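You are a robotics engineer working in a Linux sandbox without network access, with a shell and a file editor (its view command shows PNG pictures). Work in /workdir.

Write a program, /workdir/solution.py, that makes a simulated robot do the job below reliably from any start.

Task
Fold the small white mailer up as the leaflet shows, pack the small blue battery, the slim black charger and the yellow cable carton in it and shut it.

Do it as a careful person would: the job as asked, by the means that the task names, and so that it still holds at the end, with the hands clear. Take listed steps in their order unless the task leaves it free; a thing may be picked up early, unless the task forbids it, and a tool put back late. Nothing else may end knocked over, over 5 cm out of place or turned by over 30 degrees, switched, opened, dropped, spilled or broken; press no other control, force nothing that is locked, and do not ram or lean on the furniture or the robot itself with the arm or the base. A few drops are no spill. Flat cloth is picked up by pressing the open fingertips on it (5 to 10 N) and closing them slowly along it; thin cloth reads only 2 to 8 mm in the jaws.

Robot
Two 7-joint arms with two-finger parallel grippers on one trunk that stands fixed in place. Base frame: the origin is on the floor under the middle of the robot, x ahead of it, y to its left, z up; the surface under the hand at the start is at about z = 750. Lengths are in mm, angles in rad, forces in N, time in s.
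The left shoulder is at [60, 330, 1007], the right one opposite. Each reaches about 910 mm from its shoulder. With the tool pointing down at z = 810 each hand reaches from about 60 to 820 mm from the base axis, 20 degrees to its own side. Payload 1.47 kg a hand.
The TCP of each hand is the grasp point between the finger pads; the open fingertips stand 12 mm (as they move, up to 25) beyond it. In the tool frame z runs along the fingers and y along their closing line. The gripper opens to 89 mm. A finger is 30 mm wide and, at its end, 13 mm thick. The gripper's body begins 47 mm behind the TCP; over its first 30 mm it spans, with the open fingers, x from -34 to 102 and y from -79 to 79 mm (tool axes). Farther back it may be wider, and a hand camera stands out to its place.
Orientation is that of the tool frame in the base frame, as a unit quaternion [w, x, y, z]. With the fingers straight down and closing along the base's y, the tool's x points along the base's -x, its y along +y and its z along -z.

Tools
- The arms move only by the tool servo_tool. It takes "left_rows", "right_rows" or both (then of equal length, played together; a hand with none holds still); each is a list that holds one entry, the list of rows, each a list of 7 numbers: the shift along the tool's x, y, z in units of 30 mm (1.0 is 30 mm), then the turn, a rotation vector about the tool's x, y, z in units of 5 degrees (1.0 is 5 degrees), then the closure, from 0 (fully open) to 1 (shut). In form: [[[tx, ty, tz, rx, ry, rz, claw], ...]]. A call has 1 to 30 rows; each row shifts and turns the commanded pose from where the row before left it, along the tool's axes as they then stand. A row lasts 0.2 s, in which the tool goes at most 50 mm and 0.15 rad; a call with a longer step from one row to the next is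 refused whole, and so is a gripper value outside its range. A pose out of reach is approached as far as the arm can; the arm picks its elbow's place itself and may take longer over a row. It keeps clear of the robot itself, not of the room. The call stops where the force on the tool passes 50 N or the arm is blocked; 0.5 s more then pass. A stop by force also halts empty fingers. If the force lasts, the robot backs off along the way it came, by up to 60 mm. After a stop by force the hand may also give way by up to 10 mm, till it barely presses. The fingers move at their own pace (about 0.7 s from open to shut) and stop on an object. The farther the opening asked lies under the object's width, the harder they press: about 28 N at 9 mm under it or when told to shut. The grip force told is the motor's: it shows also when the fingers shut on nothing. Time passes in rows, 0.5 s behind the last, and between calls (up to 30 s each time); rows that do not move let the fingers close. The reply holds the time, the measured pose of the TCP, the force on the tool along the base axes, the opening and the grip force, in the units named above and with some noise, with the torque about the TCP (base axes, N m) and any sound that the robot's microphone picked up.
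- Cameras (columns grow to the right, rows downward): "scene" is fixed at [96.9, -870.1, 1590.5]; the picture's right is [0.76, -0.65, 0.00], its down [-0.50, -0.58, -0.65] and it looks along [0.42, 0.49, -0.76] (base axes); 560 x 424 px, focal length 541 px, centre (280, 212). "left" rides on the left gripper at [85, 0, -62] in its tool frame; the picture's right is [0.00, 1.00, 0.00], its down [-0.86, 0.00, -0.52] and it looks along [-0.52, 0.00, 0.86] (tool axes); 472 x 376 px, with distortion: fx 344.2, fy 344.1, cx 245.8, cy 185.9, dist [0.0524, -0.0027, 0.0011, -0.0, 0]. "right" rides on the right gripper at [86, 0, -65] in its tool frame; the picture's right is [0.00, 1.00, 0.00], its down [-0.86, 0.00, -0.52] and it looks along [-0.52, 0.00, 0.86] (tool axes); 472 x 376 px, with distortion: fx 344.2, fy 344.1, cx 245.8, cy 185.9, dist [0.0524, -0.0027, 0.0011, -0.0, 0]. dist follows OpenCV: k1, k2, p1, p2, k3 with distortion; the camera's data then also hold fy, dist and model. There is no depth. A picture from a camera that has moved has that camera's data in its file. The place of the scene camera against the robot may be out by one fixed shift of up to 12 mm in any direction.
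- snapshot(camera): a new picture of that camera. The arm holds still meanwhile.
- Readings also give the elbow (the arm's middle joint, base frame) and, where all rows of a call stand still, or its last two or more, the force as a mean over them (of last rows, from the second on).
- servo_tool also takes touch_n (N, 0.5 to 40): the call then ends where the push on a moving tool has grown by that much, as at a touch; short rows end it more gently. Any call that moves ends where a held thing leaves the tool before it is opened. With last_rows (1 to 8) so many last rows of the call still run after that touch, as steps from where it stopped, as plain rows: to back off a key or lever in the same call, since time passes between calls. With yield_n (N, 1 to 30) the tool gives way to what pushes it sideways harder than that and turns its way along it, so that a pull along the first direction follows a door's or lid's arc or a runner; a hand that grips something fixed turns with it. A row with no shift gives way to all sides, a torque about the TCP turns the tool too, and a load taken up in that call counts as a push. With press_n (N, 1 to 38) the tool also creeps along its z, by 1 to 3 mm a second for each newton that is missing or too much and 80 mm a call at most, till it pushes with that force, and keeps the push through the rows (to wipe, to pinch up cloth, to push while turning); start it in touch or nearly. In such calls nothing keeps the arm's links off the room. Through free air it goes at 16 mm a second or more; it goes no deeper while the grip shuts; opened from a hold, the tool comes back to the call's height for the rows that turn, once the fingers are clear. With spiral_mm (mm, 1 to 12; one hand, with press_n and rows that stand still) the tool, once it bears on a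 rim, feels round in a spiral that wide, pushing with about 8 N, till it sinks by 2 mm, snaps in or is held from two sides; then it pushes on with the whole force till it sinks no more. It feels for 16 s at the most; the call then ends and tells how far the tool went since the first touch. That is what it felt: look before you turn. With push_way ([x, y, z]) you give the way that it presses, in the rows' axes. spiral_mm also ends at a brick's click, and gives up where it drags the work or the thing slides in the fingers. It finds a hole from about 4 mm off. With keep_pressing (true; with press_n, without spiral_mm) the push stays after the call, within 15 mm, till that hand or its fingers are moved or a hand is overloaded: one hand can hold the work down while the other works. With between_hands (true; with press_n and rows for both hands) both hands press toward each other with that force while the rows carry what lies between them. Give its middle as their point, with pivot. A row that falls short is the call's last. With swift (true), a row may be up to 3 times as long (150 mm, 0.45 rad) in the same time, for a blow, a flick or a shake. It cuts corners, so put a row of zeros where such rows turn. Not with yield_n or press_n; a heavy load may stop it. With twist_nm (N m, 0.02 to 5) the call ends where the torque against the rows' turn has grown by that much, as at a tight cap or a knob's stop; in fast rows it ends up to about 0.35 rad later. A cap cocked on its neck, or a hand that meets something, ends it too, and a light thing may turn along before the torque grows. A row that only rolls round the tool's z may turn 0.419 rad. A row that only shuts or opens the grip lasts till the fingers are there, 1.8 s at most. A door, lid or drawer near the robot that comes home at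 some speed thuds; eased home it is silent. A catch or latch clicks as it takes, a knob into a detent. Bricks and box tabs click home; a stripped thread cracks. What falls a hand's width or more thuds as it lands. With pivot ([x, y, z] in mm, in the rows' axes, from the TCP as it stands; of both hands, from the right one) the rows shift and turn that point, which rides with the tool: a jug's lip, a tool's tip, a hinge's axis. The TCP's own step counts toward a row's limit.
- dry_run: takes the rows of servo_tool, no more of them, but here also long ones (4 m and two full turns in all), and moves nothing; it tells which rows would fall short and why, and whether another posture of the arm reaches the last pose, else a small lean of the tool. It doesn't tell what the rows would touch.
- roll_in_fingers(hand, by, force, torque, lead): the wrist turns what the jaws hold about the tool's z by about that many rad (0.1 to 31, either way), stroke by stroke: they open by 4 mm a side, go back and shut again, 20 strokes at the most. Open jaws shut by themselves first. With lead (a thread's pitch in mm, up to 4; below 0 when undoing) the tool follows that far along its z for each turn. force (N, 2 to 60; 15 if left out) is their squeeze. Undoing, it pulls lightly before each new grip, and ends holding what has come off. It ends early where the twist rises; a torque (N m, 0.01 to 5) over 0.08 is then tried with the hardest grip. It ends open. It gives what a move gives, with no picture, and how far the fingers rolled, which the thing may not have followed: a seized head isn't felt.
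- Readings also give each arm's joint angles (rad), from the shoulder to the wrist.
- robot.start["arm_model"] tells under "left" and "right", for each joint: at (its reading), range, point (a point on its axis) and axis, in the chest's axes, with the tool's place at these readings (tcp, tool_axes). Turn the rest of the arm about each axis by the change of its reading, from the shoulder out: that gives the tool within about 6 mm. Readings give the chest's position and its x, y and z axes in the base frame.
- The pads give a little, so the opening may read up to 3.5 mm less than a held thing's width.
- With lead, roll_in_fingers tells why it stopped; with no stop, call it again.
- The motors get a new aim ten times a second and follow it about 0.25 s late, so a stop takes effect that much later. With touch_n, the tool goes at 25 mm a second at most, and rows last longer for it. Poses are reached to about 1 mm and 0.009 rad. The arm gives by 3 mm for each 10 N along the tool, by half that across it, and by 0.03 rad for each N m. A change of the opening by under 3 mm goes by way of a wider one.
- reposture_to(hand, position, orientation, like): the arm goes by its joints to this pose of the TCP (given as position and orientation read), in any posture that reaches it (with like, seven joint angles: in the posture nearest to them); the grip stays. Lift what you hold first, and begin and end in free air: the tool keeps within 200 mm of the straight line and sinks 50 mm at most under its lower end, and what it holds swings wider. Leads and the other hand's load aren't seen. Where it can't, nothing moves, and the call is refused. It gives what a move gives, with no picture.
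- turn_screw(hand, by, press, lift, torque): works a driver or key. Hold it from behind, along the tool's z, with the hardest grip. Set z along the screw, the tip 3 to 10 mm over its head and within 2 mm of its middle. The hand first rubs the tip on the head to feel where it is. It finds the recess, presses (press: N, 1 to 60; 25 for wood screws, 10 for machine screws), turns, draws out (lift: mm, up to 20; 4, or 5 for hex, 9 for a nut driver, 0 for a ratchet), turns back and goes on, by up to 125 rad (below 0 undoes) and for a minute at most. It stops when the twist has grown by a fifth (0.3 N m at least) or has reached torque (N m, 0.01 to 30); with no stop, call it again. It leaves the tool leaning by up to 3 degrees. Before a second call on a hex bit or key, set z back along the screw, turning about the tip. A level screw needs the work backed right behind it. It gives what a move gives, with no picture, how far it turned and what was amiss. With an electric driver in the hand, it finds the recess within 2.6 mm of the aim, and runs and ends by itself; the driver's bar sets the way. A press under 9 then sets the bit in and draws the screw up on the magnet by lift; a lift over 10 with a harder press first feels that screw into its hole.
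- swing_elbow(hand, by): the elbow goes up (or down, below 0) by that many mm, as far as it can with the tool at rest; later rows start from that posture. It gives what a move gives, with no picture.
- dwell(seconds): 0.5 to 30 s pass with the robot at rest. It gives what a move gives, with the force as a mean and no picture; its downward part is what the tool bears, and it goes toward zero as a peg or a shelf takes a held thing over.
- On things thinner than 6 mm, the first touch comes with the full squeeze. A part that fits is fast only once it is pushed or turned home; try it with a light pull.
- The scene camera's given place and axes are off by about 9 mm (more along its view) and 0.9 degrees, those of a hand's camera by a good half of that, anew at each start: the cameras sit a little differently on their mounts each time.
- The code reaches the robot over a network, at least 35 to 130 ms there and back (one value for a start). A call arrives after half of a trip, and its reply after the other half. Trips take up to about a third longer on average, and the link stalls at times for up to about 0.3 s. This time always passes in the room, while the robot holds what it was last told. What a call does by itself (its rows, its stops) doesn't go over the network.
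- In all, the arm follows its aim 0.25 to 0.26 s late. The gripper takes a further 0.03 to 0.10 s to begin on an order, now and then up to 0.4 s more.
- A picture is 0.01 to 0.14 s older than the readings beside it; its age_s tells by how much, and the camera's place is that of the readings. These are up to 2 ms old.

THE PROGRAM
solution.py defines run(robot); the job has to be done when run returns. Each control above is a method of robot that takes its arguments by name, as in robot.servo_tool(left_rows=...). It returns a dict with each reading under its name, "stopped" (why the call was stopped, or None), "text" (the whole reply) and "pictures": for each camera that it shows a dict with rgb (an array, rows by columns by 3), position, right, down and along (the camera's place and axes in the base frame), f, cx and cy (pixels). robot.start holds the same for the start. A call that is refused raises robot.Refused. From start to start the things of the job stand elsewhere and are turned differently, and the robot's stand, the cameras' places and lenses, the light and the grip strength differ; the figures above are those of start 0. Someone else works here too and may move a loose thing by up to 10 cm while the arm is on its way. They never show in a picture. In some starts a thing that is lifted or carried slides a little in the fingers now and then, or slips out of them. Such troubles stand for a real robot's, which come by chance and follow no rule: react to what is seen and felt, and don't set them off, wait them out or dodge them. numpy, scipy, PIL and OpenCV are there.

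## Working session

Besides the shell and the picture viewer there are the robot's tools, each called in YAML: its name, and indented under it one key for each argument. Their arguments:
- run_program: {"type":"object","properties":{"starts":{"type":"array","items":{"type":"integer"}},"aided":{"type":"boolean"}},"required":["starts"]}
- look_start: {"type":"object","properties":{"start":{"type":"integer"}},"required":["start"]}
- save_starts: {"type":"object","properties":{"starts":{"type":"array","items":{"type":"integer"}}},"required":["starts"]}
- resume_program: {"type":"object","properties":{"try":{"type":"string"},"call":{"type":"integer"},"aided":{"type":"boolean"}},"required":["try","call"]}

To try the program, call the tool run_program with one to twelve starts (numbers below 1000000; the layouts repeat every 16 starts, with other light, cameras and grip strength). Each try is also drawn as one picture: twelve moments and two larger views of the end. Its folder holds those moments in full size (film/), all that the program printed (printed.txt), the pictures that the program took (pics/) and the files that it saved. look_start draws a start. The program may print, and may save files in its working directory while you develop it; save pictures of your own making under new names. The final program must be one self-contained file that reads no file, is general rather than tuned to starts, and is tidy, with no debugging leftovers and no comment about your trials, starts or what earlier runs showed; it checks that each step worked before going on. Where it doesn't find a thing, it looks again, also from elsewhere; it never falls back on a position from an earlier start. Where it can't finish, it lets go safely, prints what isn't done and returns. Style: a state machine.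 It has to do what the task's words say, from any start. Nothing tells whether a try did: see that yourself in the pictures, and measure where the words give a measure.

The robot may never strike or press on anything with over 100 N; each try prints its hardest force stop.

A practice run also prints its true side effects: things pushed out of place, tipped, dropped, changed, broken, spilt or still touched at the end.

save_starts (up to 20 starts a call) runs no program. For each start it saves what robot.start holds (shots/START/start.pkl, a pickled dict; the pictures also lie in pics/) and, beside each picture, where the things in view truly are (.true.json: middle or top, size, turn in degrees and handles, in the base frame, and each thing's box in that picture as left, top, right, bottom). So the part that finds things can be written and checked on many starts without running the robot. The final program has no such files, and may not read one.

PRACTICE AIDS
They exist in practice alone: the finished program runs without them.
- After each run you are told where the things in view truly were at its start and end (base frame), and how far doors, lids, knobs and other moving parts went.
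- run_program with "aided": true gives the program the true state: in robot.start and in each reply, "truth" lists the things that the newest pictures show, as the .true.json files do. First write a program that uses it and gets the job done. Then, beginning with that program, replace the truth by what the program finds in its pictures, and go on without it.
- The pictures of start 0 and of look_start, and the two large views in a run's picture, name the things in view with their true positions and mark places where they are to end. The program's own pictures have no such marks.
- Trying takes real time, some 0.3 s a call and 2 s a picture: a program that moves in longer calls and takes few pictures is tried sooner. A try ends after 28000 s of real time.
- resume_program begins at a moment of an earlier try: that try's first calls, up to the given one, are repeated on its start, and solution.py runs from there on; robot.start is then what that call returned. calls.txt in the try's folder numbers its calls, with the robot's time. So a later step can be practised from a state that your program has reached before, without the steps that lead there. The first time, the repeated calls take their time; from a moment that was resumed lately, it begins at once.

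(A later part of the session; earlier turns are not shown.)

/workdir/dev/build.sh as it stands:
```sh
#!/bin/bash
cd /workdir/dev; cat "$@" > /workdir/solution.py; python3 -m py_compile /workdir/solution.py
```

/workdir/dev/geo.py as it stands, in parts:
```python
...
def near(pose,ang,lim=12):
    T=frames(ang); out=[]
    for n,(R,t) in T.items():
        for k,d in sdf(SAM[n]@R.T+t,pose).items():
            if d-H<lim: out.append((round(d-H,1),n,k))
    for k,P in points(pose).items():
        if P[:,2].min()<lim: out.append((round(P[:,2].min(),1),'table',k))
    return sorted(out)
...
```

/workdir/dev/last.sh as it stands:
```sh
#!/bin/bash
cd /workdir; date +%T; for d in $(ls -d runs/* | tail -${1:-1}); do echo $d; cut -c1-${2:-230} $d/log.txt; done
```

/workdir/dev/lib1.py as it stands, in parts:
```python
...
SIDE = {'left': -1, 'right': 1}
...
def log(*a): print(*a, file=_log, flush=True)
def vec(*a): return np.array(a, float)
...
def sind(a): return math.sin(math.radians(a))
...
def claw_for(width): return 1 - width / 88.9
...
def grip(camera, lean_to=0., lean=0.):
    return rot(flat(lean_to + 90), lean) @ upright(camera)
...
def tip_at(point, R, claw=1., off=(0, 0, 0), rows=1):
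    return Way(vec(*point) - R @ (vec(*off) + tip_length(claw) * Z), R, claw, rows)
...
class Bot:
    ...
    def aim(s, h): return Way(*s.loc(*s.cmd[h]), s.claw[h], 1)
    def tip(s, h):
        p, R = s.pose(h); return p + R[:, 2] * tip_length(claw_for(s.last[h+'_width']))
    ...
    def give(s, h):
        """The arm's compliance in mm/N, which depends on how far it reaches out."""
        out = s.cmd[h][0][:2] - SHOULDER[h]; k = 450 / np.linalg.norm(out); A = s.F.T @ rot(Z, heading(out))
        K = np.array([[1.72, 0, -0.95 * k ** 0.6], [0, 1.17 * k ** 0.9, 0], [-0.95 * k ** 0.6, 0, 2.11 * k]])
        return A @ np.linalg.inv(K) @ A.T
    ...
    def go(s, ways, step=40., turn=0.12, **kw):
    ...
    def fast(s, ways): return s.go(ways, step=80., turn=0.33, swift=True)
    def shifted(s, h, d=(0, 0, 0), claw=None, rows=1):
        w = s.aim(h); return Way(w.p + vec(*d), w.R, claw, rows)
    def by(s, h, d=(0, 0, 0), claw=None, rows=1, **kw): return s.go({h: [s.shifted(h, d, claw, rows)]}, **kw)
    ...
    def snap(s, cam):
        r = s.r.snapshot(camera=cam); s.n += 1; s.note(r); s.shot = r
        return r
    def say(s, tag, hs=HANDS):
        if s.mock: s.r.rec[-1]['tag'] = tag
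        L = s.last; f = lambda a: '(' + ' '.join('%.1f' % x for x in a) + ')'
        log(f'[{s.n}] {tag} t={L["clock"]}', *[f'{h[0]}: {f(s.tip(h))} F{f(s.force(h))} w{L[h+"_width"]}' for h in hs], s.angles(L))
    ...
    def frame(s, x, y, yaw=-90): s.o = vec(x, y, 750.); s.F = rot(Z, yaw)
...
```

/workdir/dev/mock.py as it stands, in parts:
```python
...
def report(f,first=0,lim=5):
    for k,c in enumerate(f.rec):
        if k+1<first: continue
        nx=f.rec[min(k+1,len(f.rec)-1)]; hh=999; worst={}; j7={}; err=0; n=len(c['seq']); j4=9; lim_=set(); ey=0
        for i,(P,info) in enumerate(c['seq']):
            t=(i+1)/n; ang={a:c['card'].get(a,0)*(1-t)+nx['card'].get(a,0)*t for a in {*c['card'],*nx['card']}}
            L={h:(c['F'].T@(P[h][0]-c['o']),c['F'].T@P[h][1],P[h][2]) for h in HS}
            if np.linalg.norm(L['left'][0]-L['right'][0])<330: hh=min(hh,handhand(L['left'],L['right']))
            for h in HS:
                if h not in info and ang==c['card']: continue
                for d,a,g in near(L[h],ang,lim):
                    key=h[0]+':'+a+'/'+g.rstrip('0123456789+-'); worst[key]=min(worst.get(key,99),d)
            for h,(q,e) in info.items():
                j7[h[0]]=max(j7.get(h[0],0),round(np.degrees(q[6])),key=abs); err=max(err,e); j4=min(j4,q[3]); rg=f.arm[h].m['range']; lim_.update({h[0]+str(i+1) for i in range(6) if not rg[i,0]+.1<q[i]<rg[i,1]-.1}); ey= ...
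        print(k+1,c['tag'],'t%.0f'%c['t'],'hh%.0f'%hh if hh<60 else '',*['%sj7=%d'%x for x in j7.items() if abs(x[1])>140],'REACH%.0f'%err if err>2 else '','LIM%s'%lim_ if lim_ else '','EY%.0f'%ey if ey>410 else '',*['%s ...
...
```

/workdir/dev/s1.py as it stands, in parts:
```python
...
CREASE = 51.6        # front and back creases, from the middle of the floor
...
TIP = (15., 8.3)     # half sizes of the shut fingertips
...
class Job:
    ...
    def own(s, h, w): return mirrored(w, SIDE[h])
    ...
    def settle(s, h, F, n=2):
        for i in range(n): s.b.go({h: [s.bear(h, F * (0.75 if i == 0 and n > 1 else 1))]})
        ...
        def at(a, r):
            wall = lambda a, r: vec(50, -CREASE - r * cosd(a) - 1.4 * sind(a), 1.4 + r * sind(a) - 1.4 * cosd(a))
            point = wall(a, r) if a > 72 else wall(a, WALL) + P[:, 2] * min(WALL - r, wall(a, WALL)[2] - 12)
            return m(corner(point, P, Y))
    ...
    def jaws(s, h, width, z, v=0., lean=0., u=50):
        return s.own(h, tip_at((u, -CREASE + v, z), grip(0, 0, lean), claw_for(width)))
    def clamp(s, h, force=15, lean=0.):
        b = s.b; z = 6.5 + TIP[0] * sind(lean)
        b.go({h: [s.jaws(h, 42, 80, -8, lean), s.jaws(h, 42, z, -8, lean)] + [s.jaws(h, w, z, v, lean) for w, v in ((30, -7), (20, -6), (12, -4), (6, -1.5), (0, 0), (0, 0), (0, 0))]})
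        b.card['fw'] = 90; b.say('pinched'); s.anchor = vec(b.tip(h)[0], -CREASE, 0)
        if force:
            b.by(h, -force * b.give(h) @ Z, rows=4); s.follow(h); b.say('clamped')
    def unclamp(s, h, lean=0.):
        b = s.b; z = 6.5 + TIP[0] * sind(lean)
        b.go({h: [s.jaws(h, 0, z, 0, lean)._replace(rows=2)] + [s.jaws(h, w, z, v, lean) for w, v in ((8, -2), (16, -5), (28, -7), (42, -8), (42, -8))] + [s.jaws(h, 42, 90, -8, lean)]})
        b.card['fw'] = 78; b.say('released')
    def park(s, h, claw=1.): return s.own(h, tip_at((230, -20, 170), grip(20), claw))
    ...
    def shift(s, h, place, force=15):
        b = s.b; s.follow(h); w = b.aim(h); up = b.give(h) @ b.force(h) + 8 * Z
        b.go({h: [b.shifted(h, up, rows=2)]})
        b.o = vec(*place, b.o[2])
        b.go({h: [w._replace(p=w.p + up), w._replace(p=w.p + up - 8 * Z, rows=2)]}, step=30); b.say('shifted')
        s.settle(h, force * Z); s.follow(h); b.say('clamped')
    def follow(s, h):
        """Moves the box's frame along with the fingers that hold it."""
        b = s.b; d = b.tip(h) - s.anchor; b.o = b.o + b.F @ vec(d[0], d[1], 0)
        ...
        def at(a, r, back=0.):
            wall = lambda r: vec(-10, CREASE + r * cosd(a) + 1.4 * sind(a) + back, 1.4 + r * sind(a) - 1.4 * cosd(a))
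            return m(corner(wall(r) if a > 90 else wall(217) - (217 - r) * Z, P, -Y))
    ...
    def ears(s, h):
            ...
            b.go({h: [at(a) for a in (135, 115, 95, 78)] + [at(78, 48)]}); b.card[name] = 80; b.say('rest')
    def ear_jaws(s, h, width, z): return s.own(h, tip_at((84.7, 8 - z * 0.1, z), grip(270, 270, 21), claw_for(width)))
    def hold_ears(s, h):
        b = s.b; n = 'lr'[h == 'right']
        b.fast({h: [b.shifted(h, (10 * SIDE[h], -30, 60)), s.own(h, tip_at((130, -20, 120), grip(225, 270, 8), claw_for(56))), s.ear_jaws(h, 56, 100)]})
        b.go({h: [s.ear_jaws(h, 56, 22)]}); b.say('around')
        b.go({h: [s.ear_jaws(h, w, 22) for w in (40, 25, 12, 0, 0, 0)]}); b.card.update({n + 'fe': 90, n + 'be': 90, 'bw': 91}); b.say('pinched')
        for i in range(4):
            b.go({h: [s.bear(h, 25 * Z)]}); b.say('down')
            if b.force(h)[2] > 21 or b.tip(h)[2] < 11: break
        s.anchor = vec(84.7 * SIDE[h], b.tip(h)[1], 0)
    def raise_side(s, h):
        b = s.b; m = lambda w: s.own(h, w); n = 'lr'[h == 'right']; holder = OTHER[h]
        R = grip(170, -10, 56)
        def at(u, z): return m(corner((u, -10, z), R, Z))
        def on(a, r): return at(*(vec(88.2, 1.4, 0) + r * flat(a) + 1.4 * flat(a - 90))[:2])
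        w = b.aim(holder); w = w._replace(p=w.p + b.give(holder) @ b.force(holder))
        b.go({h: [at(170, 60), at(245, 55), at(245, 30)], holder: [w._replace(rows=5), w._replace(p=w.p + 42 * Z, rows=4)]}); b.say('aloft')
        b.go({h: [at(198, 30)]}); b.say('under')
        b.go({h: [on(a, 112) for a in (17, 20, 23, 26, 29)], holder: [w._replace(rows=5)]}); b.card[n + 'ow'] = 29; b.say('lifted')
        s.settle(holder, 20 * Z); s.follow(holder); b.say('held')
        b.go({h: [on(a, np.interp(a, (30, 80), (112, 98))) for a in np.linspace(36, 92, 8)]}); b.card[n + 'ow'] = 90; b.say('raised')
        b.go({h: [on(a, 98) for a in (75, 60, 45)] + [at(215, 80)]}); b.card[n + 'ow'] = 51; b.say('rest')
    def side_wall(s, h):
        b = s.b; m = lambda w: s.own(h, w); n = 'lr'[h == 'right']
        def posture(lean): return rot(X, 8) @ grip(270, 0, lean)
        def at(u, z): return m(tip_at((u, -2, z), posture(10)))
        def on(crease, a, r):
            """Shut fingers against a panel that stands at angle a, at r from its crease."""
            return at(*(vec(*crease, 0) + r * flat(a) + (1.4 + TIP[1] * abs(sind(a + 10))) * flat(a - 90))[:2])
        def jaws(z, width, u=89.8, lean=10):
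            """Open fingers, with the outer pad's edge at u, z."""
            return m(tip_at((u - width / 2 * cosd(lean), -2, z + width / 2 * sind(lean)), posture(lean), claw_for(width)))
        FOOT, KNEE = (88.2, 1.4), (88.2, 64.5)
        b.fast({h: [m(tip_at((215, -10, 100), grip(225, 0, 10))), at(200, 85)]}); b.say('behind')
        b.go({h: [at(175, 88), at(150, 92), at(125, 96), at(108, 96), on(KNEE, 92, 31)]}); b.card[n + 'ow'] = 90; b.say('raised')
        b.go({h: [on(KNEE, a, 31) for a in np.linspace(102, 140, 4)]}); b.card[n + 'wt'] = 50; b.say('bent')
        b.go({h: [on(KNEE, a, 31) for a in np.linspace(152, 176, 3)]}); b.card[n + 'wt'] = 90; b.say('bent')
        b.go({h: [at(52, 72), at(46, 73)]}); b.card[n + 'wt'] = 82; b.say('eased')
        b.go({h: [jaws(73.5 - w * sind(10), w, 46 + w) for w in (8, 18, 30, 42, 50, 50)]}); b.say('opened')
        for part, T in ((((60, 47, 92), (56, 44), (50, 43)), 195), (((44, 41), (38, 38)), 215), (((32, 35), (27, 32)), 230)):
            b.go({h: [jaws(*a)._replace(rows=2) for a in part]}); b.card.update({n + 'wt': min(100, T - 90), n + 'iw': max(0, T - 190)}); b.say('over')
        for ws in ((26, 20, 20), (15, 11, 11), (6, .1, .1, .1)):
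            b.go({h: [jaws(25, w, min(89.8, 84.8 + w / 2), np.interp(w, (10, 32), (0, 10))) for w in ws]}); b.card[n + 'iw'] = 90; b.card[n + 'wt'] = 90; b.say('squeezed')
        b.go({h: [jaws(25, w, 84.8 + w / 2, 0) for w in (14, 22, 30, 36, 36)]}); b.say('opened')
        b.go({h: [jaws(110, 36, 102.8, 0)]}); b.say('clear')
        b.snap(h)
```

```bash
cd /workdir; dev/last.sh 1 220
```

```text
11:45:18
runs/046_start8
[2] around t=127.1 l: (-83.2 2.3 23.7) F(0.3 -0.1 1.1) w55.7 r: (51.0 -51.7 7.6) F(1.5 -1.7 17.3) w3.2 lfe=76 lbe=71 fw=90 rfe=-11 lwt=-1 llw=1 bw=83 rbe=-17 M=[ 1. -1.  2.] y-90 t0
[3] pinched t=129.6 l: (-84.7 5.4 21.9) F(1.7 -1.5 2.5) w3.1 r: (50.9 -51.7 7.4) F(1.4 -0.5 14.1) w2.8 lfe=89 lbe=89 fw=90 rfe=-11 lwt=-1 llw=1 bw=82 rbe=-17 M=[ 1. -1.  1.] y-90 t0
[4] down t=131.2 l: (-84.3 5.5 20.8) F(1.2 -1.9 24.7) w3.1 r: (50.8 -51.7 7.0) F(0.7 2.1 11.2) w3.3 lfe=90 lbe=90 fw=91 rfe=-11 lwt=-1 llw=1 bw=84 rbe=-17 M=[ 1. -1.  1.] y-90 t0
[5] released t=133.8 l: (-84.9 5.3 18.5) F(2.5 -0.7 18.6) w3.1 r: (53.6 -60.4 86.9) F(0.6 0.3 0.5) w41.8 lfe=90 lbe=90 low=1 lwt=-1 rfe=-11 fw=93 llw=1 bw=86 l=1 M=[ 1. -1.  2.] y-90 t1
   swing right [  40. -361. 1303.]
[9] shifted t=139.9 l: (-82.9 4.5 20.9) F(1.1 0.4 -0.8) w3.1 r: (330.9 -34.0 166.3) F(-0.5 0.7 0.6) w0.2 lfe=90 lbe=90 low=1 lwt=-1 llw=1 fw=93 bw=86 l=1 tf=1 rfe=-11 M=[ 2. -1.  4.] y-90 t1
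[11] clamped t=142.1 l: (-84.7 5.5 18.5) F(1.2 -0.9 13.8) w3.0 r: (329.4 -33.1 166.4) F(-0.1 0.4 -1.0) w0.2 lfe=90 lbe=90 low=1 lwt=-1 llw=1 fw=93 bw=86 l=1 tf=1 rfe=-11 M=[0. 0. 2.] y-90 t0
   swing right [ -36. -371. 1288.]
   swing right [ -48. -354. 1282.]
[16] behind t=150.2 l: (-84.8 5.5 18.4) F(0.1 0.4 12.8) w3.0 r: (117.8 -92.7 25.3) F(-0.4 -0.4 -0.2) w0.2 lfe=90 lbe=90 rfe=-11 low=1 lwt=-1 llw=1 fw=93 bw=86 M=[0. 0. 2.] y-90 t0
[17] ear 48 t=151.8 l: (-84.9 5.5 18.3) F(2.0 -1.1 14.7) w3.0 r: (117.1 -34.5 25.5) F(-0.2 -1.1 0.9) w0.2 lfe=90 lbe=90 rfe=44 low=1 lwt=-1 llw=1 fw=93 bw=86 rbe=-17 M=[0. 1. 2.] y-89 t0
[18] ear 96 t=153.5 l: (-86.5 6.1 18.3) F(-2.4 1.3 14.2) w3.0 r: (94.4 -16.8 25.3) F(6.5 -0.8 0.1) w0.2 lfe=90 rfe=84 lbe=90 low=1 lwt=-1 rbe=-17 llw=1 fw=93 bw=86 M=[-2.  2.  2.] y-88 t1
[19] ear 152 t=155.1 l: (-87.0 6.0 18.3) F(-3.0 2.6 13.7) w3.0 r: (60.0 -27.5 25.7) F(1.8 1.2 0.6) w0.2 rfe=156 lfe=91 lbe=90 low=1 lwt=-1 fw=93 rbe=-17 llw=1 bw=87 M=[-3.  0.  2.] y-90 t0
[20] rest t=156.9 l: (-86.7 5.9 18.3) F(-3.2 0.5 12.9) w3.0 r: (145.5 -21.2 26.6) F(0.4 -0.1 0.2) w0.2 lfe=91 lbe=90 low=1 lwt=-1 rfe=100 llw=1 fw=93 bw=87 rbe=-17 M=[-3. -1.  2.] y-90 t0
[22] behind t=158.9 l: (-86.5 5.8 18.2) F(-2.8 0.1 14.4) w3.0 r: (114.4 90.6 25.3) F(0.1 -1.1 -0.2) w0.2 lfe=91 lbe=91 rbe=-17 low=1 lwt=-1 llw=1 fw=93 bw=87 M=[-3. -1.  2.] y-90 t0
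[23] ear 48 t=160.6 l: (-85.9 5.6 18.2) F(-1.7 1.0 14.9) w3.0 r: (115.3 35.8 27.0) F(0.7 1.3 -1.2) w0.2 lfe=91 lbe=90 rbe=44 low=1 lwt=-1 rfe=100 llw=1 fw=93 M=[-2. -2.  2.] y-91 t0
[24] ear 96 t=162.2 l: (-85.9 5.6 18.1) F(-0.7 0.3 14.6) w3.0 r: (91.5 18.9 26.6) F(0.7 0.3 -0.4) w0.2 lfe=91 rbe=89 lbe=90 low=1 rfe=100 lwt=-1 llw=1 fw=93 M=[-2. -2.  2.] y-91 t0
[25] ear 152 t=163.8 l: (-85.9 5.6 18.1) F(-1.6 0.4 13.0) w3.0 r: (63.8 25.8 28.0) F(1.9 -1.3 0.5) w0.2 lfe=91 rbe=148 lbe=91 rfe=99 low=1 lwt=-1 bw=87 llw=1 fw=93 M=[-2. -1.  2.] y-91 t0
[26] rest t=165.6 l: (-85.7 5.5 18.0) F(-1.7 0.5 16.1) w3.0 r: (146.6 23.4 26.6) F(-0.9 -0.1 -0.4) w0.2 lfe=91 lbe=91 low=1 rbe=75 lwt=-1 llw=1 fw=93 bw=87 rfe=99 M=[-2. -1.  2.] y-91 t0
[27] aloft t=168.1 l: (-87.0 7.2 60.9) F(-0.0 -0.5 -0.9) w3.0 r: (251.6 -9.6 18.3) F(-0.3 -0.5 0.3) w0.2 lfe=90 lbe=90 low=1 lwt=-1 llw=1 fw=93 bw=87 l=1 M=[-3.  1. 45.] y-90 t1
[28] under t=169.1 l: (-86.7 7.5 60.9) F(0.6 -0.5 -1.2) w3.0 r: (206.8 -10.4 15.5) F(-0.5 0.6 0.2) w0.2 lfe=90 lbe=90 low=1 lwt=-1 llw=1 fw=93 bw=87 l=1 M=[-2.  1. 44.] y-90 t1
[29] lifted t=170.7 l: (-85.0 8.4 19.5) F(-1.1 -0.5 1.7) w3.0 r: (197.2 -12.1 43.2) F(1.1 -0.1 -1.5) w0.2 lfe=90 lbe=90 riw=11 low=2 llw=1 fw=91 bw=86 row=15 l=1 M=[0. 2. 5.] y-90 t2
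[31] held t=172.9 l: (-84.7 5.5 18.4) F(0.7 1.8 16.9) w3.0 r: (198.4 -14.1 43.3) F(0.4 0.1 -0.4) w0.2 lfe=89 lbe=89 riw=11 low=2 llw=1 fw=91 bw=86 row=16 l=1 M=[1. 0. 4.] y-90 t2
[32] raised t=175.2 l: (-84.4 5.4 18.0) F(2.2 1.4 14.0) w3.0 r: (96.5 -12.6 87.7) F(0.5 0.1 -0.2) w0.2 lfe=89 lbe=89 riw=9 low=1 rfe=83 rbe=75 row=22 llw=1 fw=91 M=[1. 0. 2.] y-90 t1
[33] rest t=176.8 l: (-84.3 5.4 17.9) F(0.9 1.8 15.2) w3.0 r: (223.4 -11.9 67.1) F(-0.3 0.2 -0.1) w0.2 lfe=89 lbe=89 low=1 riw=1 llw=1 fw=91 bw=87 l=1 row=6 M=[1. 0. 2.] y-90 t0
[34] behind t=178.8 l: (-84.5 5.3 17.8) F(2.3 1.4 12.8) w3.0 r: (199.5 -1.1 85.4) F(0.8 1.2 -0.1) w0.2 lfe=89 lbe=89 low=1 riw=1 llw=1 fw=91 bw=87 l=1 M=[1. 0. 2.] y-90 t0
[35] raised t=180.4 l: (-84.5 5.3 17.7) F(2.8 1.7 13.0) w3.0 r: (97.7 -2.6 95.3) F(0.9 -0.3 -0.1) w0.2 lfe=89 lbe=89 low=1 rfe=79 rbe=75 llw=1 fw=91 bw=87 riw=1 M=[1. 0. 2.] y-90 t0
[36] bent t=181.8 l: (-84.5 5.2 17.7) F(2.2 1.7 12.8) w3.0 r: (67.6 -1.6 89.7) F(-0.3 -0.3 -1.1) w0.2 lfe=89 lbe=89 low=1 rfe=79 rbe=75 l=1 llw=1 fw=91 bw=87 M=[1. 0. 2.] y-90 t0
[37] bent t=183.0 l: (-84.6 5.2 17.7) F(0.9 2.1 13.1) w3.0 r: (57.6 0.0 70.7) F(0.4 -0.2 0.0) w0.2 lfe=89 lbe=89 low=1 rfe=79 rbe=75 l=1 llw=1 fw=91 bw=87 M=[1. 0. 2.] y-90 t0
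[38] eased t=184.0 l: (-84.6 5.2 17.6) F(2.0 2.9 11.6) w3.0 r: (45.8 -0.9 72.5) F(-0.3 1.3 0.4) w0.2 lfe=89 lbe=89 low=1 rfe=79 l=1 rbe=75 fw=91 llw=1 bw=87 M=[0. 0. 2.] y-90 t0
[39] opened t=185.8 l: (-84.6 5.2 17.6) F(1.6 1.5 13.3) w3.0 r: (72.1 -0.8 68.7) F(-0.2 0.4 -0.8) w50.2 lfe=89 lbe=89 low=1 rfe=79 rbe=75 llw=1 row=6 fw=91 l=1 M=[0. 0. 2.] y-90 t0
[40] over t=188.2 l: (-84.5 5.1 17.5) F(2.4 -0.2 13.7) w3.0 r: (68.0 -0.5 56.6) F(-0.4 0.5 4.0) w43.4 lfe=89 lbe=89 low=1 rfe=88 rbe=75 row=6 llw=1 fw=91 l=1 M=[0. 0. 1.] y-90 t0
[41] over t=189.6 l: (-84.8 5.4 17.5) F(1.6 0.3 13.6) w3.0 r: (70.1 0.6 44.0) F(-0.4 3.1 2.7) w39.2 lfe=89 lbe=89 rfe=107 low=1 rbe=75 row=6 fw=91 llw=1 bw=87 M=[0. 0. 1.] y-90 t0
[42] over t=191.0 l: (-84.8 5.3 17.4) F(1.6 1.2 11.6) w3.0 r: (74.5 -2.7 30.1) F(0.6 -0.6 1.0) w32.0 lfe=89 rfe=95 lbe=89 rbe=66 low=1 row=6 fw=92 riw=1 llw=1 M=[ 0. -1.  2.] y-90 t0
[43] squeezed t=192.3 l: (-84.9 5.3 17.3) F(1.0 1.6 11.8) w3.0 r: (79.9 -2.2 26.5) F(0.2 0.8 -0.1) w19.8 lfe=89 rfe=86 lbe=89 rbe=62 low=1 row=6 riw=1 fw=92 llw=1 M=[ 0. -1.  2.] y-90 t0
[44] squeezed t=194.3 l: (-84.9 5.2 17.3) F(1.9 1.0 11.7) w3.0 r: (83.8 -1.8 25.5) F(0.4 0.4 -0.3) w10.6 lfe=89 rfe=87 lbe=89 rbe=62 low=1 row=6 riw=1 llw=1 fw=92 M=[ 0. -1.  2.] y-90 t0
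[45] squeezed t=195.9 l: (-85.0 5.1 17.3) F(1.7 1.4 12.3) w3.0 r: (85.0 -2.7 24.9) F(0.5 0.1 0.3) w3.1 lfe=89 rfe=90 lbe=89 rbe=62 low=1 row=6 riw=1 llw=1 fw=92 M=[ 0. -1.  2.] y-90 t0
[46] opened t=197.9 l: (-85.0 5.1 17.3) F(1.5 1.2 11.9) w3.0 r: (84.9 -2.9 25.1) F(0.8 -0.4 -0.2) w35.6 lfe=89 rfe=79 lbe=89 rbe=54 low=1 row=6 riw=1 llw=1 fw=92 M=[ 0. -1.  2.] y-90 t0
[47] clear t=199.1 l: (-85.0 5.1 17.2) F(1.7 1.1 11.9) w3.0 r: (85.1 -3.0 108.8) F(0.1 0.3 0.0) w35.6 lfe=89 lbe=89 low=1 llw=1 fw=92 bw=88 rfe=79 l=1 rbe=58 M=[ 0. -1.  2.] y-90 t0
```

```bash
cd /workdir
python3 - <<'E'
s=open('dev/s1.py').read()
i=s.index("    def ear_jaws(s, h"); k=s.index("    def raise_side")
s=s[:i]+'''    def ear_jaws(s, h, width, z): return s.own(h, tip_at((min(84.7, 99 - width / 2), 8, z), grip(270, 270, 20), claw_for(width)))
    def hold_ears(s, h):
        b = s.b; n = 'lr'[h == 'right']
        b.fast({h: [s.own(h, tip_at((200, -20, 150), grip(225, 270, 8), claw_for(40))), s.ear_jaws(h, 40, 150)]})
        b.go({h: [s.ear_jaws(h, 40, 70), s.ear_jaws(h, 40, 30)]}); b.say('around')
        b.go({h: [s.ear_jaws(h, w, 30) for w in (28, 14, 0, 0, 0)]}); b.card.update({n + 'fe': 90, n + 'be': 90, 'bw': 91}); b.say('pinched')
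        for i in range(3):
            b.by(h, b.give(h) @ vec(0, -3, -10) + vec(0, -1.5, -3), rows=3); b.say('down')
        s.anchor = vec(84.7 * SIDE[h], b.tip(h)[1], 0)
'''+s[k:]
s=s.replace("s.settle(holder, 20 * Z); s.follow(holder); b.say('held')","s.settle(holder, 16 * Z); s.follow(holder); b.say('held')")
s=s.replace("""        b.fast({h: [m(tip_at((215, -10, 100), grip(225, 0, 10))), at(200, 85)]}); b.say('behind')
        b.go({h: [at(175, 88), at(150, 92), at(125, 96), at(108, 96), on(KNEE, 92, 31)]})""","""        b.fast({h: [at(215, 150), at(215, 66)]}); b.say('behind')
        b.go({h: [at(185, 74), at(155, 86), at(128, 95), at(108, 96), on(KNEE, 92, 31)]})""")
i=s.index("        b.go({h: [jaws(25, w, 84.8 + w / 2, 0) for w in (14")
s=s[:i]+'''        s.anchor = vec(84.7 * SIDE[h], b.tip(h)[1], 0)
    def let_go(s, h):
        b = s.b; w = b.aim(h); tip = b.tip(h); at = lambda width, up: tip_at(tip + vec(-SIDE[h] * max(0, width - 26) / 2, 0, up), w.R, claw_for(width))
        b.go({h: [at(0, 0)._replace(rows=2), at(14, 0), at(26, 0), at(34, 0), at(34, 0)]}); b.say('opened')
        b.go({h: [at(34, 60), at(34, 130)]}); b.say('clear')
'''
open('dev/s1.py','w').write(s)
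E
cat > dev/r1.py <<'E'
def run(robot):
    j = Job(robot); b = j.b; W, A = 'right', 'left'
    try:
        b.frame(393, -61); b.card.update(fw=90, bw=83, lfe=76, lbe=71)
        if b.mock: b.fast({W: [j.jaws(W, 0, 6, 0, 7)], A: [j.own(A, tip_at((145, 19, 28), grip(170, -10, 70)))]})
        j.anchor = vec(51.1, -CREASE, 0); j.follow(W)
        j.raise_side(A)
        b.fast({A: [j.own(A, tip_at((200, -40, 170), grip(90), claw_for(42))), j.jaws(A, 42, 150, -8, 7)]})
        j.clamp(A, 15, 7); j.unclamp(W, 7); b.card['fw'] = 90
        b.fast({W: [j.park(W)]})
        j.shift(A, (405, 20)); j.ears(W); j.raise_side(W)
        j.hold_ears(W); j.unclamp(A, 7); b.card['fw'] = 91; j.follow(W); b.say('held')
        b.fast({A: [j.own(A, tip_at((130, -50, 170), grip(330, 0, 5)))]})
        j.side_wall(A); j.let_go(A); b.snap(A)
    except RuntimeError as e: log('ABORT', e)
E
dev/build.sh lib1.py s1.py r1.py; python3 dev/mock.py 2  | sed 's/[lr]:[lr][fb]e\/[a-z]*-\?[0-9]*//g' | cut -c1-200
```

```text
2 aloft t6  lj7=-163    r:fw/back-1 r:fw/pad-1 r:fw/heel-0 r:fw/link1 r:base/pad1 r:table/pad4
3 under t7  lj7=-161    l:liw/pad2
4 lifted t9  lj7=-160    l:liw/back-8 l:liw/pad-6 r:fw/back-1 r:fw/pad-1 r:fw/heel-0 r:fw/link1
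5  t10     r:fw/back-1 r:fw/pad-1 r:fw/heel-0 r:fw/link1 r:base/pad1 r:table/pad4
6 held t11     r:fw/back-1 r:fw/pad-1 r:fw/heel-0 r:fw/link1 r:base/pad1 r:table/pad4
7 raised t13  lj7=-153    l:liw/pad-3 r:fw/back-1 r:fw/pad-1 r:fw/heel-0 r:fw/link1 r:base/pad1
8 rest t14  lj7=-152    r:fw/back-1 r:fw/pad-1 r:fw/heel-0 r:fw/link1 r:base/pad1 r:table/pad4
9  t18 hh44    r:fw/back-1 r:fw/pad-1 r:fw/heel-0 r:fw/link1 r:base/pad1 r:table/pad4
10 pinched t21 hh15    l:liw/cam-9 r:fw/back-1 r:fw/pad-1 l:fw/back-1 l:fw/pad-1 l:fw/heel-0
11 clamped t23 hh16    l:liw/cam-11 l:fw/back-5 l:fw/pad-5 l:base/pad-5 l:fw/heel-3 l:fw/link-3
12 released t25 hh15    l:liw/cam-12 l:base/pad-5 r:fw/back-3 r:fw/pad-3 l:table/pad-3 r:fw/heel-2
13  t26     l:liw/cam-12 l:base/pad-5 l:table/pad-3 l:fw/back-1 l:fw/pad-1 l:liw/arm-1
14  t28     l:liw/cam-12 l:base/pad-2 l:fw/back-1 l:fw/pad-1 l:fw/heel-0 l:fw/link1
15 shifted t29     l:liw/cam-12 l:fw/link-9 l:fw/heel-8 l:fw/back-6 l:base/pad-5 l:fw/pad-5
16  t30     l:liw/cam-12 l:base/pad-5 l:table/pad-3 l:fw/back-1 l:fw/pad-1 l:liw/arm-1
17 clamped t31     l:liw/cam-12 l:base/pad-5 l:table/pad-3 l:fw/back-1 l:fw/pad-1 l:liw/arm-1
18  t34     l:liw/cam-12 l:base/pad-5 l:table/pad-3 l:fw/back-1 l:fw/pad-1 l:liw/arm-1
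19  t37  rj7=-158    l:liw/cam-12 l:base/pad-5 l:table/pad-3 l:fw/back-1 l:fw/pad-1 l:liw/arm-1
20 behind t38  rj7=-157   
21 ear 48 t39  rj7=-155    l:liw/cam-12 l:base/pad-5 l:table/pad-3 l:fw/back-1 l:fw/pad-1 l:liw/arm-1
22 ear 96 t41  rj7=-152    l:liw/cam-12 l:base/pad-5 l:table/pad-3 l:fw/back-1 l:fw/pad-1 l:liw/arm-1
23 ear 152 t43  rj7=-151    l:liw/cam-12 l:base/pad-5 l:table/pad-3 l:fw/back-1 l:fw/pad-1 l:liw/arm-1
24 rest t44  rj7=-152    l:liw/cam-12 l:base/pad-5 l:table/pad-3 l:fw/back-1 l:fw/pad-1 l:liw/arm-1
25  t45  rj7=-160   
26 behind t46  rj7=-160   
27 ear 48 t48  rj7=-165    l:liw/cam-12 l:base/pad-5  l:table/pad-3  l:fw/back-1
28 ear 96 t49  rj7=-166    l:liw/cam-12 l:base/pad-5 l:table/pad-3  l:fw/back-1 l:fw/pad-1
29 ear 152 t51  rj7=-166    l:liw/cam-12 l:base/pad-5 l:table/pad-3 l:fw/back-1 l:fw/pad-1 l:liw/arm-1
30 rest t53  rj7=-166    l:liw/cam-12 l:base/pad-5 l:table/pad-3 l:fw/back-1 l:fw/pad-1 l:liw/arm-1
31 aloft t55  rj7=-163    l:liw/cam-12 l:base/pad-5 l:table/pad-3 l:fw/back-1 l:fw/pad-1 l:liw/arm-1
32 under t56  rj7=-161    r:riw/pad2
33 lifted t58  rj7=-160    l:liw/cam-12 r:riw/back-7 r:riw/pad-6 l:base/pad-5 l:table/pad-3 l:fw/back-1
34  t59     l:liw/cam-12 l:base/pad-5 l:table/pad-3 l:fw/back-1 l:fw/pad-1 l:liw/arm-1
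35 held t60     l:liw/cam-12 l:base/pad-5 l:table/pad-3 l:fw/back-1 l:fw/pad-1 l:liw/arm-1
36 raised t62  rj7=-153    l:liw/cam-12 l:base/pad-5 r:riw/pad-3 l:table/pad-3 l:fw/back-1 l:fw/pad-1
37 rest t64  rj7=-152    l:liw/cam-12 l:base/pad-5 l:table/pad-3 l:fw/back-1 l:fw/pad-1 l:liw/arm-1
38  t66 hh30 rj7=-145   
39 around t67 hh6    r:row/pad-0 r:riw/knuckle1 r:row/back2   
40 pinched t69 hh12    l:liw/cam-12 l:base/pad-5    
41 down t70 hh13    l:liw/cam-12 r:riw/knuckle-6 l:base/pad-5   
42 down t71 hh15    l:liw/cam-12 r:riw/knuckle-9    l:base/pad-5
43 down t72 hh17    l:liw/cam-12 r:riw/knuckle-9  r:row/back-7  l:base/pad-5
44 held t75 hh18    l:liw/cam-12 r:riw/knuckle-9  r:row/back-7  r:row/pad-5
45  t76    
46 behind t78  lj7=154    r:riw/knuckle-9 r:base/pad-5 r:row/pad-5 r:table/pad-5 r:row/back-3 r:fw/body-3
47 raised t79  lj7=168    r:riw/knuckle-9 l:liw/back-7 r:base/pad-5 r:row/pad-5 r:table/pad-5 r:row/back-3
48 bent t81 hh37 lj7=171    r:riw/knuckle-9 r:base/pad-5 r:row/pad-5 r:table/pad-5 r:row/back-3 r:fw/body-3
49 bent t82 hh25 lj7=171    r:riw/knuckle-9 r:base/pad-5 r:row/pad-5 r:table/pad-5 r:row/back-3 r:fw/body-3
50 eased t83 hh15 lj7=172    r:riw/knuckle-9 r:base/pad-5 r:row/pad-5 r:table/pad-5 r:row/back-3 r:fw/body-3
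51 opened t85 hh19 lj7=172    r:riw/knuckle-9 r:base/pad-5 r:row/pad-5 r:table/pad-5 r:row/back-3 r:fw/body-3
52 over t87 hh32 lj7=169    r:riw/knuckle-9 r:base/pad-5 r:row/pad-5 r:table/pad-5  r:row/back-3
53 over t88 hh26 lj7=167    r:riw/knuckle-9  r:base/pad-5 r:row/pad-5 r:table/pad-5 
54 over t90 hh24 lj7=165    r:riw/knuckle-9   r:base/pad-5 r:row/pad-5 r:table/pad-5
55 squeezed t91 hh21 lj7=170    r:riw/knuckle-9   r:base/pad-5 r:row/pad-5 r:table/pad-5
56 squeezed t92 hh19 lj7=174    r:riw/knuckle-9   r:base/pad-5 r:row/pad-5 r:table/pad-5
57 squeezed t93 hh19 lj7=175     l:liw/back-5 l:liw/pad-5 l:low/back-5 l:low/pad-5 l:lwt/back-5
58 opened t95 hh17 lj7=175    r:riw/knuckle-9   r:base/pad-5 r:row/pad-5 l:liw/back-5
59 clear t97 hh27 lj7=182    
```

```bash
cd /workdir; python3 - <<'E'
s=open('dev/s1.py').read()
s=s.replace("""    def clamp(s, h, force=15, lean=0.):
        b = s.b; z = 6.5 + TIP[0] * sind(lean)""","""    def clamp(s, h, force=15, lean=0., z=6.5):
        b = s.b; z += TIP[0] * sind(lean)""")
s=s.replace("""        b = s.b; z = 6.5 + TIP[0] * sind(lean)
        b.go({h: [s.jaws(h, 0, z, 0, lean)""","""        b = s.b; z = b.tip(h)[2] + 1
        b.go({h: [s.jaws(h, 0, z, 0, lean)""")
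s=s.replace("b.fast({h: [at(215, 150), at(215, 66)]}); b.say('behind')","b.fast({h: [m(tip_at((190, -60, 180), grip(azimuth), 1)) for azimuth in (90, 200)] + [at(215, 150), at(215, 66)]}); b.say('behind')")
open('dev/s1.py','w').write(s)
r=open('dev/r1.py').read()
r=r.replace("j.clamp(A, 15, 7)","j.clamp(A, 15, 9, 26)").replace("j.jaws(A, 42, 150, -8, 7)","j.jaws(A, 42, 150, -8, 9)").replace("j.unclamp(A, 7)","j.unclamp(A, 9)").replace("b.fast({A: [j.own(A, tip_at((130, -50, 170), grip(330, 0, 5)))]})","b.fast({A: [b.shifted(A, (20 * SIDE[A], 0, 70))]})")
open('dev/r1.py','w').write(r)
m=open('dev/mock.py').read()
m=m.replace("for d,a,g in near(L[h],ang,lim):","for d,a,g in near(L[h],ang,lim):\n                    if P[h][2]>.99 and g[:3] in ('pad','bac','hee','lin') and a in ('fw','base','table','lfe','lbe','rfe','rbe'): continue")
open('dev/mock.py','w').write(m)
E
dev/build.sh lib1.py s1.py r1.py; python3 dev/mock.py 8 | cut -c1-200 | sed -n '1,12p;30,60p'
```

```text
8 rest t14  lj7=-152   
9  t18 hh47   
10 pinched t21 hh22    l:liw/cam-1 l:fw/back0 l:fw/pad0 l:fw/link3
11 clamped t23 hh23    l:liw/cam-8
12 released t25 hh20    l:liw/cam-7 r:fw/back1 r:fw/pad1 r:fw/heel2 r:base/pad2 r:fw/link3
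13  t26     l:liw/cam-7
14  t28     l:liw/cam-4
15 shifted t29     l:liw/cam-7
16  t30     l:liw/cam-7
17 clamped t31     l:liw/cam-7
18  t34     l:liw/cam-7
19  t37  rj7=-158    l:liw/cam-7
37 rest t64  rj7=-152    l:liw/cam-7
38  t66 hh34 rj7=-145   
39 around t67 hh10    r:row/pad-0 r:riw/knuckle1 r:row/back2 r:rbe/back5 r:rbe/pad5 r:rfe/back5
40 pinched t69 hh16    l:liw/cam-7 r:riw/knuckle-1 r:row/pad-0 r:rbe/back1 r:rbe/pad1 r:rfe/back1
41 down t70 hh16    l:liw/cam-7 r:riw/knuckle-6 r:row/pad2 r:row/back5
42 down t71 hh19    r:riw/knuckle-9 l:liw/cam-7 r:row/pad-3 r:row/back-2 r:riw/body2 r:fw/body3
43 down t72 hh24    r:riw/knuckle-9 r:row/back-7 l:liw/cam-7 r:row/pad-5 r:riw/body-4 r:fw/body-4
44 held t75 hh29    r:riw/knuckle-9 r:row/back-7 l:liw/cam-7 r:row/pad-5 r:riw/body-4 r:fw/body-4
45  t76    
46 behind t80  lj7=-172    r:riw/knuckle-9 r:row/pad-5 r:row/back-3 r:fw/body-3 r:rfe/body-0 r:riw/body0
47 raised t81  lj7=-167    r:riw/knuckle-9 l:liw/back-7 r:row/pad-5 r:row/back-3 r:fw/body-3 l:liw/pad-3
48 bent t83 hh37 lj7=-153    r:riw/knuckle-9 r:row/pad-5 r:row/back-3 r:fw/body-3 l:liw/pad-1 l:liw/back-0
49 bent t84 hh25 lj7=-151    r:riw/knuckle-9 r:row/pad-5 r:row/back-3 r:fw/body-3 l:liw/pad-1 r:rfe/body-0
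50 eased t85 hh15 lj7=-150    r:riw/knuckle-9 r:row/pad-5 r:row/back-3 r:fw/body-3 l:liw/pad-1 r:rfe/body-0
51 opened t87 hh19 lj7=-153    r:riw/knuckle-9 r:row/pad-5 r:row/back-3 r:fw/body-3 l:lwt/pad-2 l:liw/pad-1
52 over t88 hh32 lj7=-154    r:riw/knuckle-9 r:row/pad-5 l:lfe/pad-4 r:row/back-3 r:fw/body-3 l:liw/pad-0
53 over t90 hh26 lj7=-156    r:riw/knuckle-9 l:lfe/pad-6 r:row/pad-5 l:lfe/back-4 r:row/back-3 r:fw/body-3
54 over t91 hh24 lj7=-159    r:riw/knuckle-9 l:lfe/back-6 l:lfe/pad-6 r:row/pad-5 l:liw/pad-3 r:row/back-3
55 squeezed t93 hh21 lj7=-151    r:riw/knuckle-9 l:lfe/back-7 l:lfe/pad-6 r:row/pad-5 r:row/back-3 r:fw/body-3
56 squeezed t94 hh19    r:riw/knuckle-9 l:lfe/back-8 l:lfe/pad-6 r:row/pad-5 r:row/back-3 r:fw/body-3
57 squeezed t95 hh19    l:lfe/back-6 l:liw/back-5 l:liw/pad-5 l:low/back-5 l:low/pad-5 l:lwt/back-5
58 opened t97 hh17    r:riw/knuckle-9 l:lfe/back-6 l:lfe/pad-5 r:row/pad-5 l:liw/back-5 l:liw/pad-5
59 clear t98 hh27    l:lfe/pad3
```

```bash
cd /workdir; sed -i 's/j.clamp(A, 15, 9, 26)/j.clamp(A, 15, 9, 30)/; s/^        j.side_wall(A); /        j.shift(W, (405, -25), 18); j.side_wall(A); /' dev/r1.py; dev/build.sh lib1.py s1.py r1.py; python3 dev/mock.py 44 | cut -c1-100
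```

```text
44 held t75 hh32    r:riw/knuckle-9 r:row/back-7 r:row/pad-5 l:liw/cam-4 r:riw/body-4 r:fw/body-4
45  t76    
46  t77     r:riw/knuckle-9 r:row/pad-4 r:row/back-2 r:fw/body1 r:riw/body2 r:rfe/body4
47 shifted t78     rj56=-66,13 r:riw/knuckle-9 r:row/pad-5 r:row/back-3 r:fw/body-3 r:rfe/body-0 r:r
48  t79     rj56=-66,13 r:riw/knuckle-9 r:row/pad-5 r:row/back-3 r:fw/body-3 r:rfe/body-0 r:riw/body
49 clamped t80     rj56=-66,13 r:riw/knuckle-9 r:row/pad-5 r:row/back-3 r:fw/body-3 r:rfe/body-0 r:r
50 behind t84  lj7=-170    r:riw/knuckle-9 r:row/pad-5 r:row/back-3 r:fw/body-3 r:rfe/body-0 r:riw/b
51 raised t86  lj7=-164    r:riw/knuckle-9 l:liw/back-7 r:row/pad-5 r:row/back-3 r:fw/body-3 l:liw/p
52 bent t87 hh37 lj7=-150    r:riw/knuckle-9 r:row/pad-5 r:row/back-3 r:fw/body-3 l:liw/pad-1 l:liw/
53 bent t88 hh25 lj7=-146    r:riw/knuckle-9 r:row/pad-5 r:row/back-3 r:fw/body-3 l:liw/pad-1 r:rfe/
54 eased t89 hh15 lj7=-145    r:riw/knuckle-9 r:row/pad-5 r:row/back-3 r:fw/body-3 l:liw/pad-1 r:rfe
55 opened t91 hh19 lj7=-148    r:riw/knuckle-9 r:row/pad-5 r:row/back-3 r:fw/body-3 l:lwt/pad-2 l:li
56 over t93 hh32 lj7=-148    r:riw/knuckle-9 r:row/pad-5 l:lfe/pad-4 r:row/back-3 r:fw/body-3 l:liw/
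57 over t94 hh26 lj7=-149    r:riw/knuckle-9 l:lfe/pad-6 r:row/pad-5 l:lfe/back-4 r:row/back-3 r:fw/
58 over t96 hh24 lj7=-150    r:riw/knuckle-9 l:lfe/back-6 l:lfe/pad-6 r:row/pad-5 l:liw/pad-3 r:row/
59 squeezed t97 hh21 lj7=-144    r:riw/knuckle-9 l:lfe/back-7 l:lfe/pad-6 r:row/pad-5 r:row/back-3 r
60 squeezed t98 hh19    r:riw/knuckle-9 l:lfe/back-8 l:lfe/pad-6 r:row/pad-5 r:row/back-3 r:fw/body-
61 squeezed t100 hh19    l:lfe/back-6 l:liw/back-5 l:liw/pad-5 l:low/back-5 l:low/pad-5 l:lwt/back-5
62 opened t101 hh17    r:riw/knuckle-9 l:lfe/back-6 l:lfe/pad-5 r:row/pad-5 l:liw/back-5 l:liw/pad-5
63 clear t103 hh27    l:lfe/pad3
```

resume_program:
  try: "045_start8"
  call: 81
  aided: true

```text
start 8: the program ran to its end; ended at 198 s after 48 calls; force stops 1, the hardest at 51 N; side effects: spares mailer front is still touched; spares mailer right front ear is still touched; spares mailer right back ear is still touched; picture: runs/047_start8/film.png
truly, at the start (base frame, mm): small white mailer middle [484.0, 35.0, 751.0], turned -89.0 degrees; small blue battery middle [651.0, 280.0, 759.0], turned -34.0 degrees; small white mailer inside top [488.0, 35.0, 753.0], turned -89.0 degrees; slim black charger middle [575.0, -246.0, 758.0], turned 107.0 degrees; yellow cable carton middle [587.0, -321.0, 758.0], turned -111.0 degrees; small white mailer left front ear middle [401.0, 141.0, 751.0], turned to -0.0 degrees (shut 90.0, open 0.0); small white mailer left outer wall middle [482.0, 155.0, 751.0], turned to -0.0 degrees (shut 90.0, open 0.0); small white mailer left wall top middle [482.0, 190.0, 751.0], turned to -0.0 degrees (shut 90.0, open 0.0); small white mailer left inner wall middle [481.0, 224.0, 751.0], turned to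 0.0 degrees (shut 90.0, open 0.0); small white mailer front wall middle [401.0, 34.0, 751.0], turned to 0.0 degrees (shut 90.0, open 0.0); small white mailer left back ear middle [564.0, 143.0, 751.0], turned to 0.0 degrees (shut 90.0, open 0.0); small white mailer right inner wall middle [486.0, -154.0, 751.0], turned to 0.0 degrees (shut 90.0, open 0.0); small white mailer right wall top middle [485.0, -120.0, 751.0], turned to -0.0 degrees (shut 90.0, open 0.0); small white mailer back wall middle [567.0, 36.0, 751.0], turned to -0.0 degrees (shut 90.0, open 0.0); small white mailer right front ear middle [403.0, -74.0, 751.0], turned to -0.0 degrees (shut 90.0, open 0.0); small white mailer right outer wall middle [485.0, -85.0, 751.0], turned to -0.0 degrees (shut 90.0, open 0.0)
truly, at the end (base frame, mm): small white mailer middle [414.0, 29.0, 752.0], turned -87.0 degrees; small white mailer inside top [418.0, 29.0, 753.0], turned -87.0 degrees; slim black charger middle [575.0, -246.0, 758.0], turned 107.0 degrees; yellow cable carton middle [587.0, -321.0, 758.0], turned -111.0 degrees; small white mailer right front ear middle [388.0, -59.0, 783.0], turned to 86.7 degrees (shut 90.0, open 0.0); small white mailer left front ear middle [379.0, 118.0, 783.0], turned to 76.1 degrees (shut 90.0, open 0.0); small white mailer right back ear middle [446.0, -57.0, 781.0], turned to 82.8 degrees (shut 90.0, open 0.0); small white mailer front wall middle [361.0, 26.0, 783.0], turned to 88.1 degrees (shut 90.0, open 0.0); small white mailer right outer wall middle [420.0, -91.0, 752.0], turned to 0.3 degrees (shut 90.0, open 0.0); small white mailer right lid wing middle [466.0, -69.0, 864.0], turned to 0.1 degrees (shut 90.0, open 0.0); small white mailer right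 wall top middle [421.0, -126.0, 752.0], turned to 0.1 degrees (shut 90.0, open 0.0); small white mailer left back ear middle [438.0, 123.0, 781.0], turned to 70.7 degrees (shut 90.0, open 0.0); small white mailer left outer wall middle [408.0, 149.0, 752.0], turned to 0.1 degrees (shut 90.0, open 0.0); small white mailer back wall middle [464.0, 31.0, 783.0], turned to 92.4 degrees (shut 90.0, open 0.0); small white mailer right inner wall middle [423.0, -160.0, 752.0], turned to -0.0 degrees (shut 90.0, open 0.0); small white mailer lid middle [461.0, 31.0, 864.0], turned to -0.6 degrees (shut 90.0, open 0.0)
truly, parts that move: small white mailer left front ear turns from 90 (shut) to 0 (open) degrees: -0 at the start, -0 to 76.3 on the way, 76.1 at the end; small white mailer left outer wall turns from 90 (shut) to 0 (open) degrees: -0 at the start, -6.2 to 0.5 on the way, 0.1 at the end; small white mailer left wall top turns from 90 (shut) to 0 (open) degrees: -0 at the start, -0 to -0 on the way, -0 at the end; small white mailer left inner wall turns from 90 (shut) to 0 (open) degrees: 0 at the start, -6.7 to 0.6 on the way, -0.4 at the end; small white mailer front wall turns from 90 (shut) to 0 (open) degrees: 0 at the start, 0 to 90.5 on the way, 88.1 at the end; small white mailer left back ear turns from 90 (shut) to 0 (open) degrees: 0 at the start, 0 to 71 on the way, 70.7 at the end; small white mailer right inner wall turns from 90 (shut) to 0 (open) degrees: 0 at the start, -6.6 to 0 on the way, -0 at the end; small white mailer right wall top turns from 90 (shut) to 0 (open) degrees: -0 at the start, -7 to 0.1 on the way, 0.1 at the end
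```

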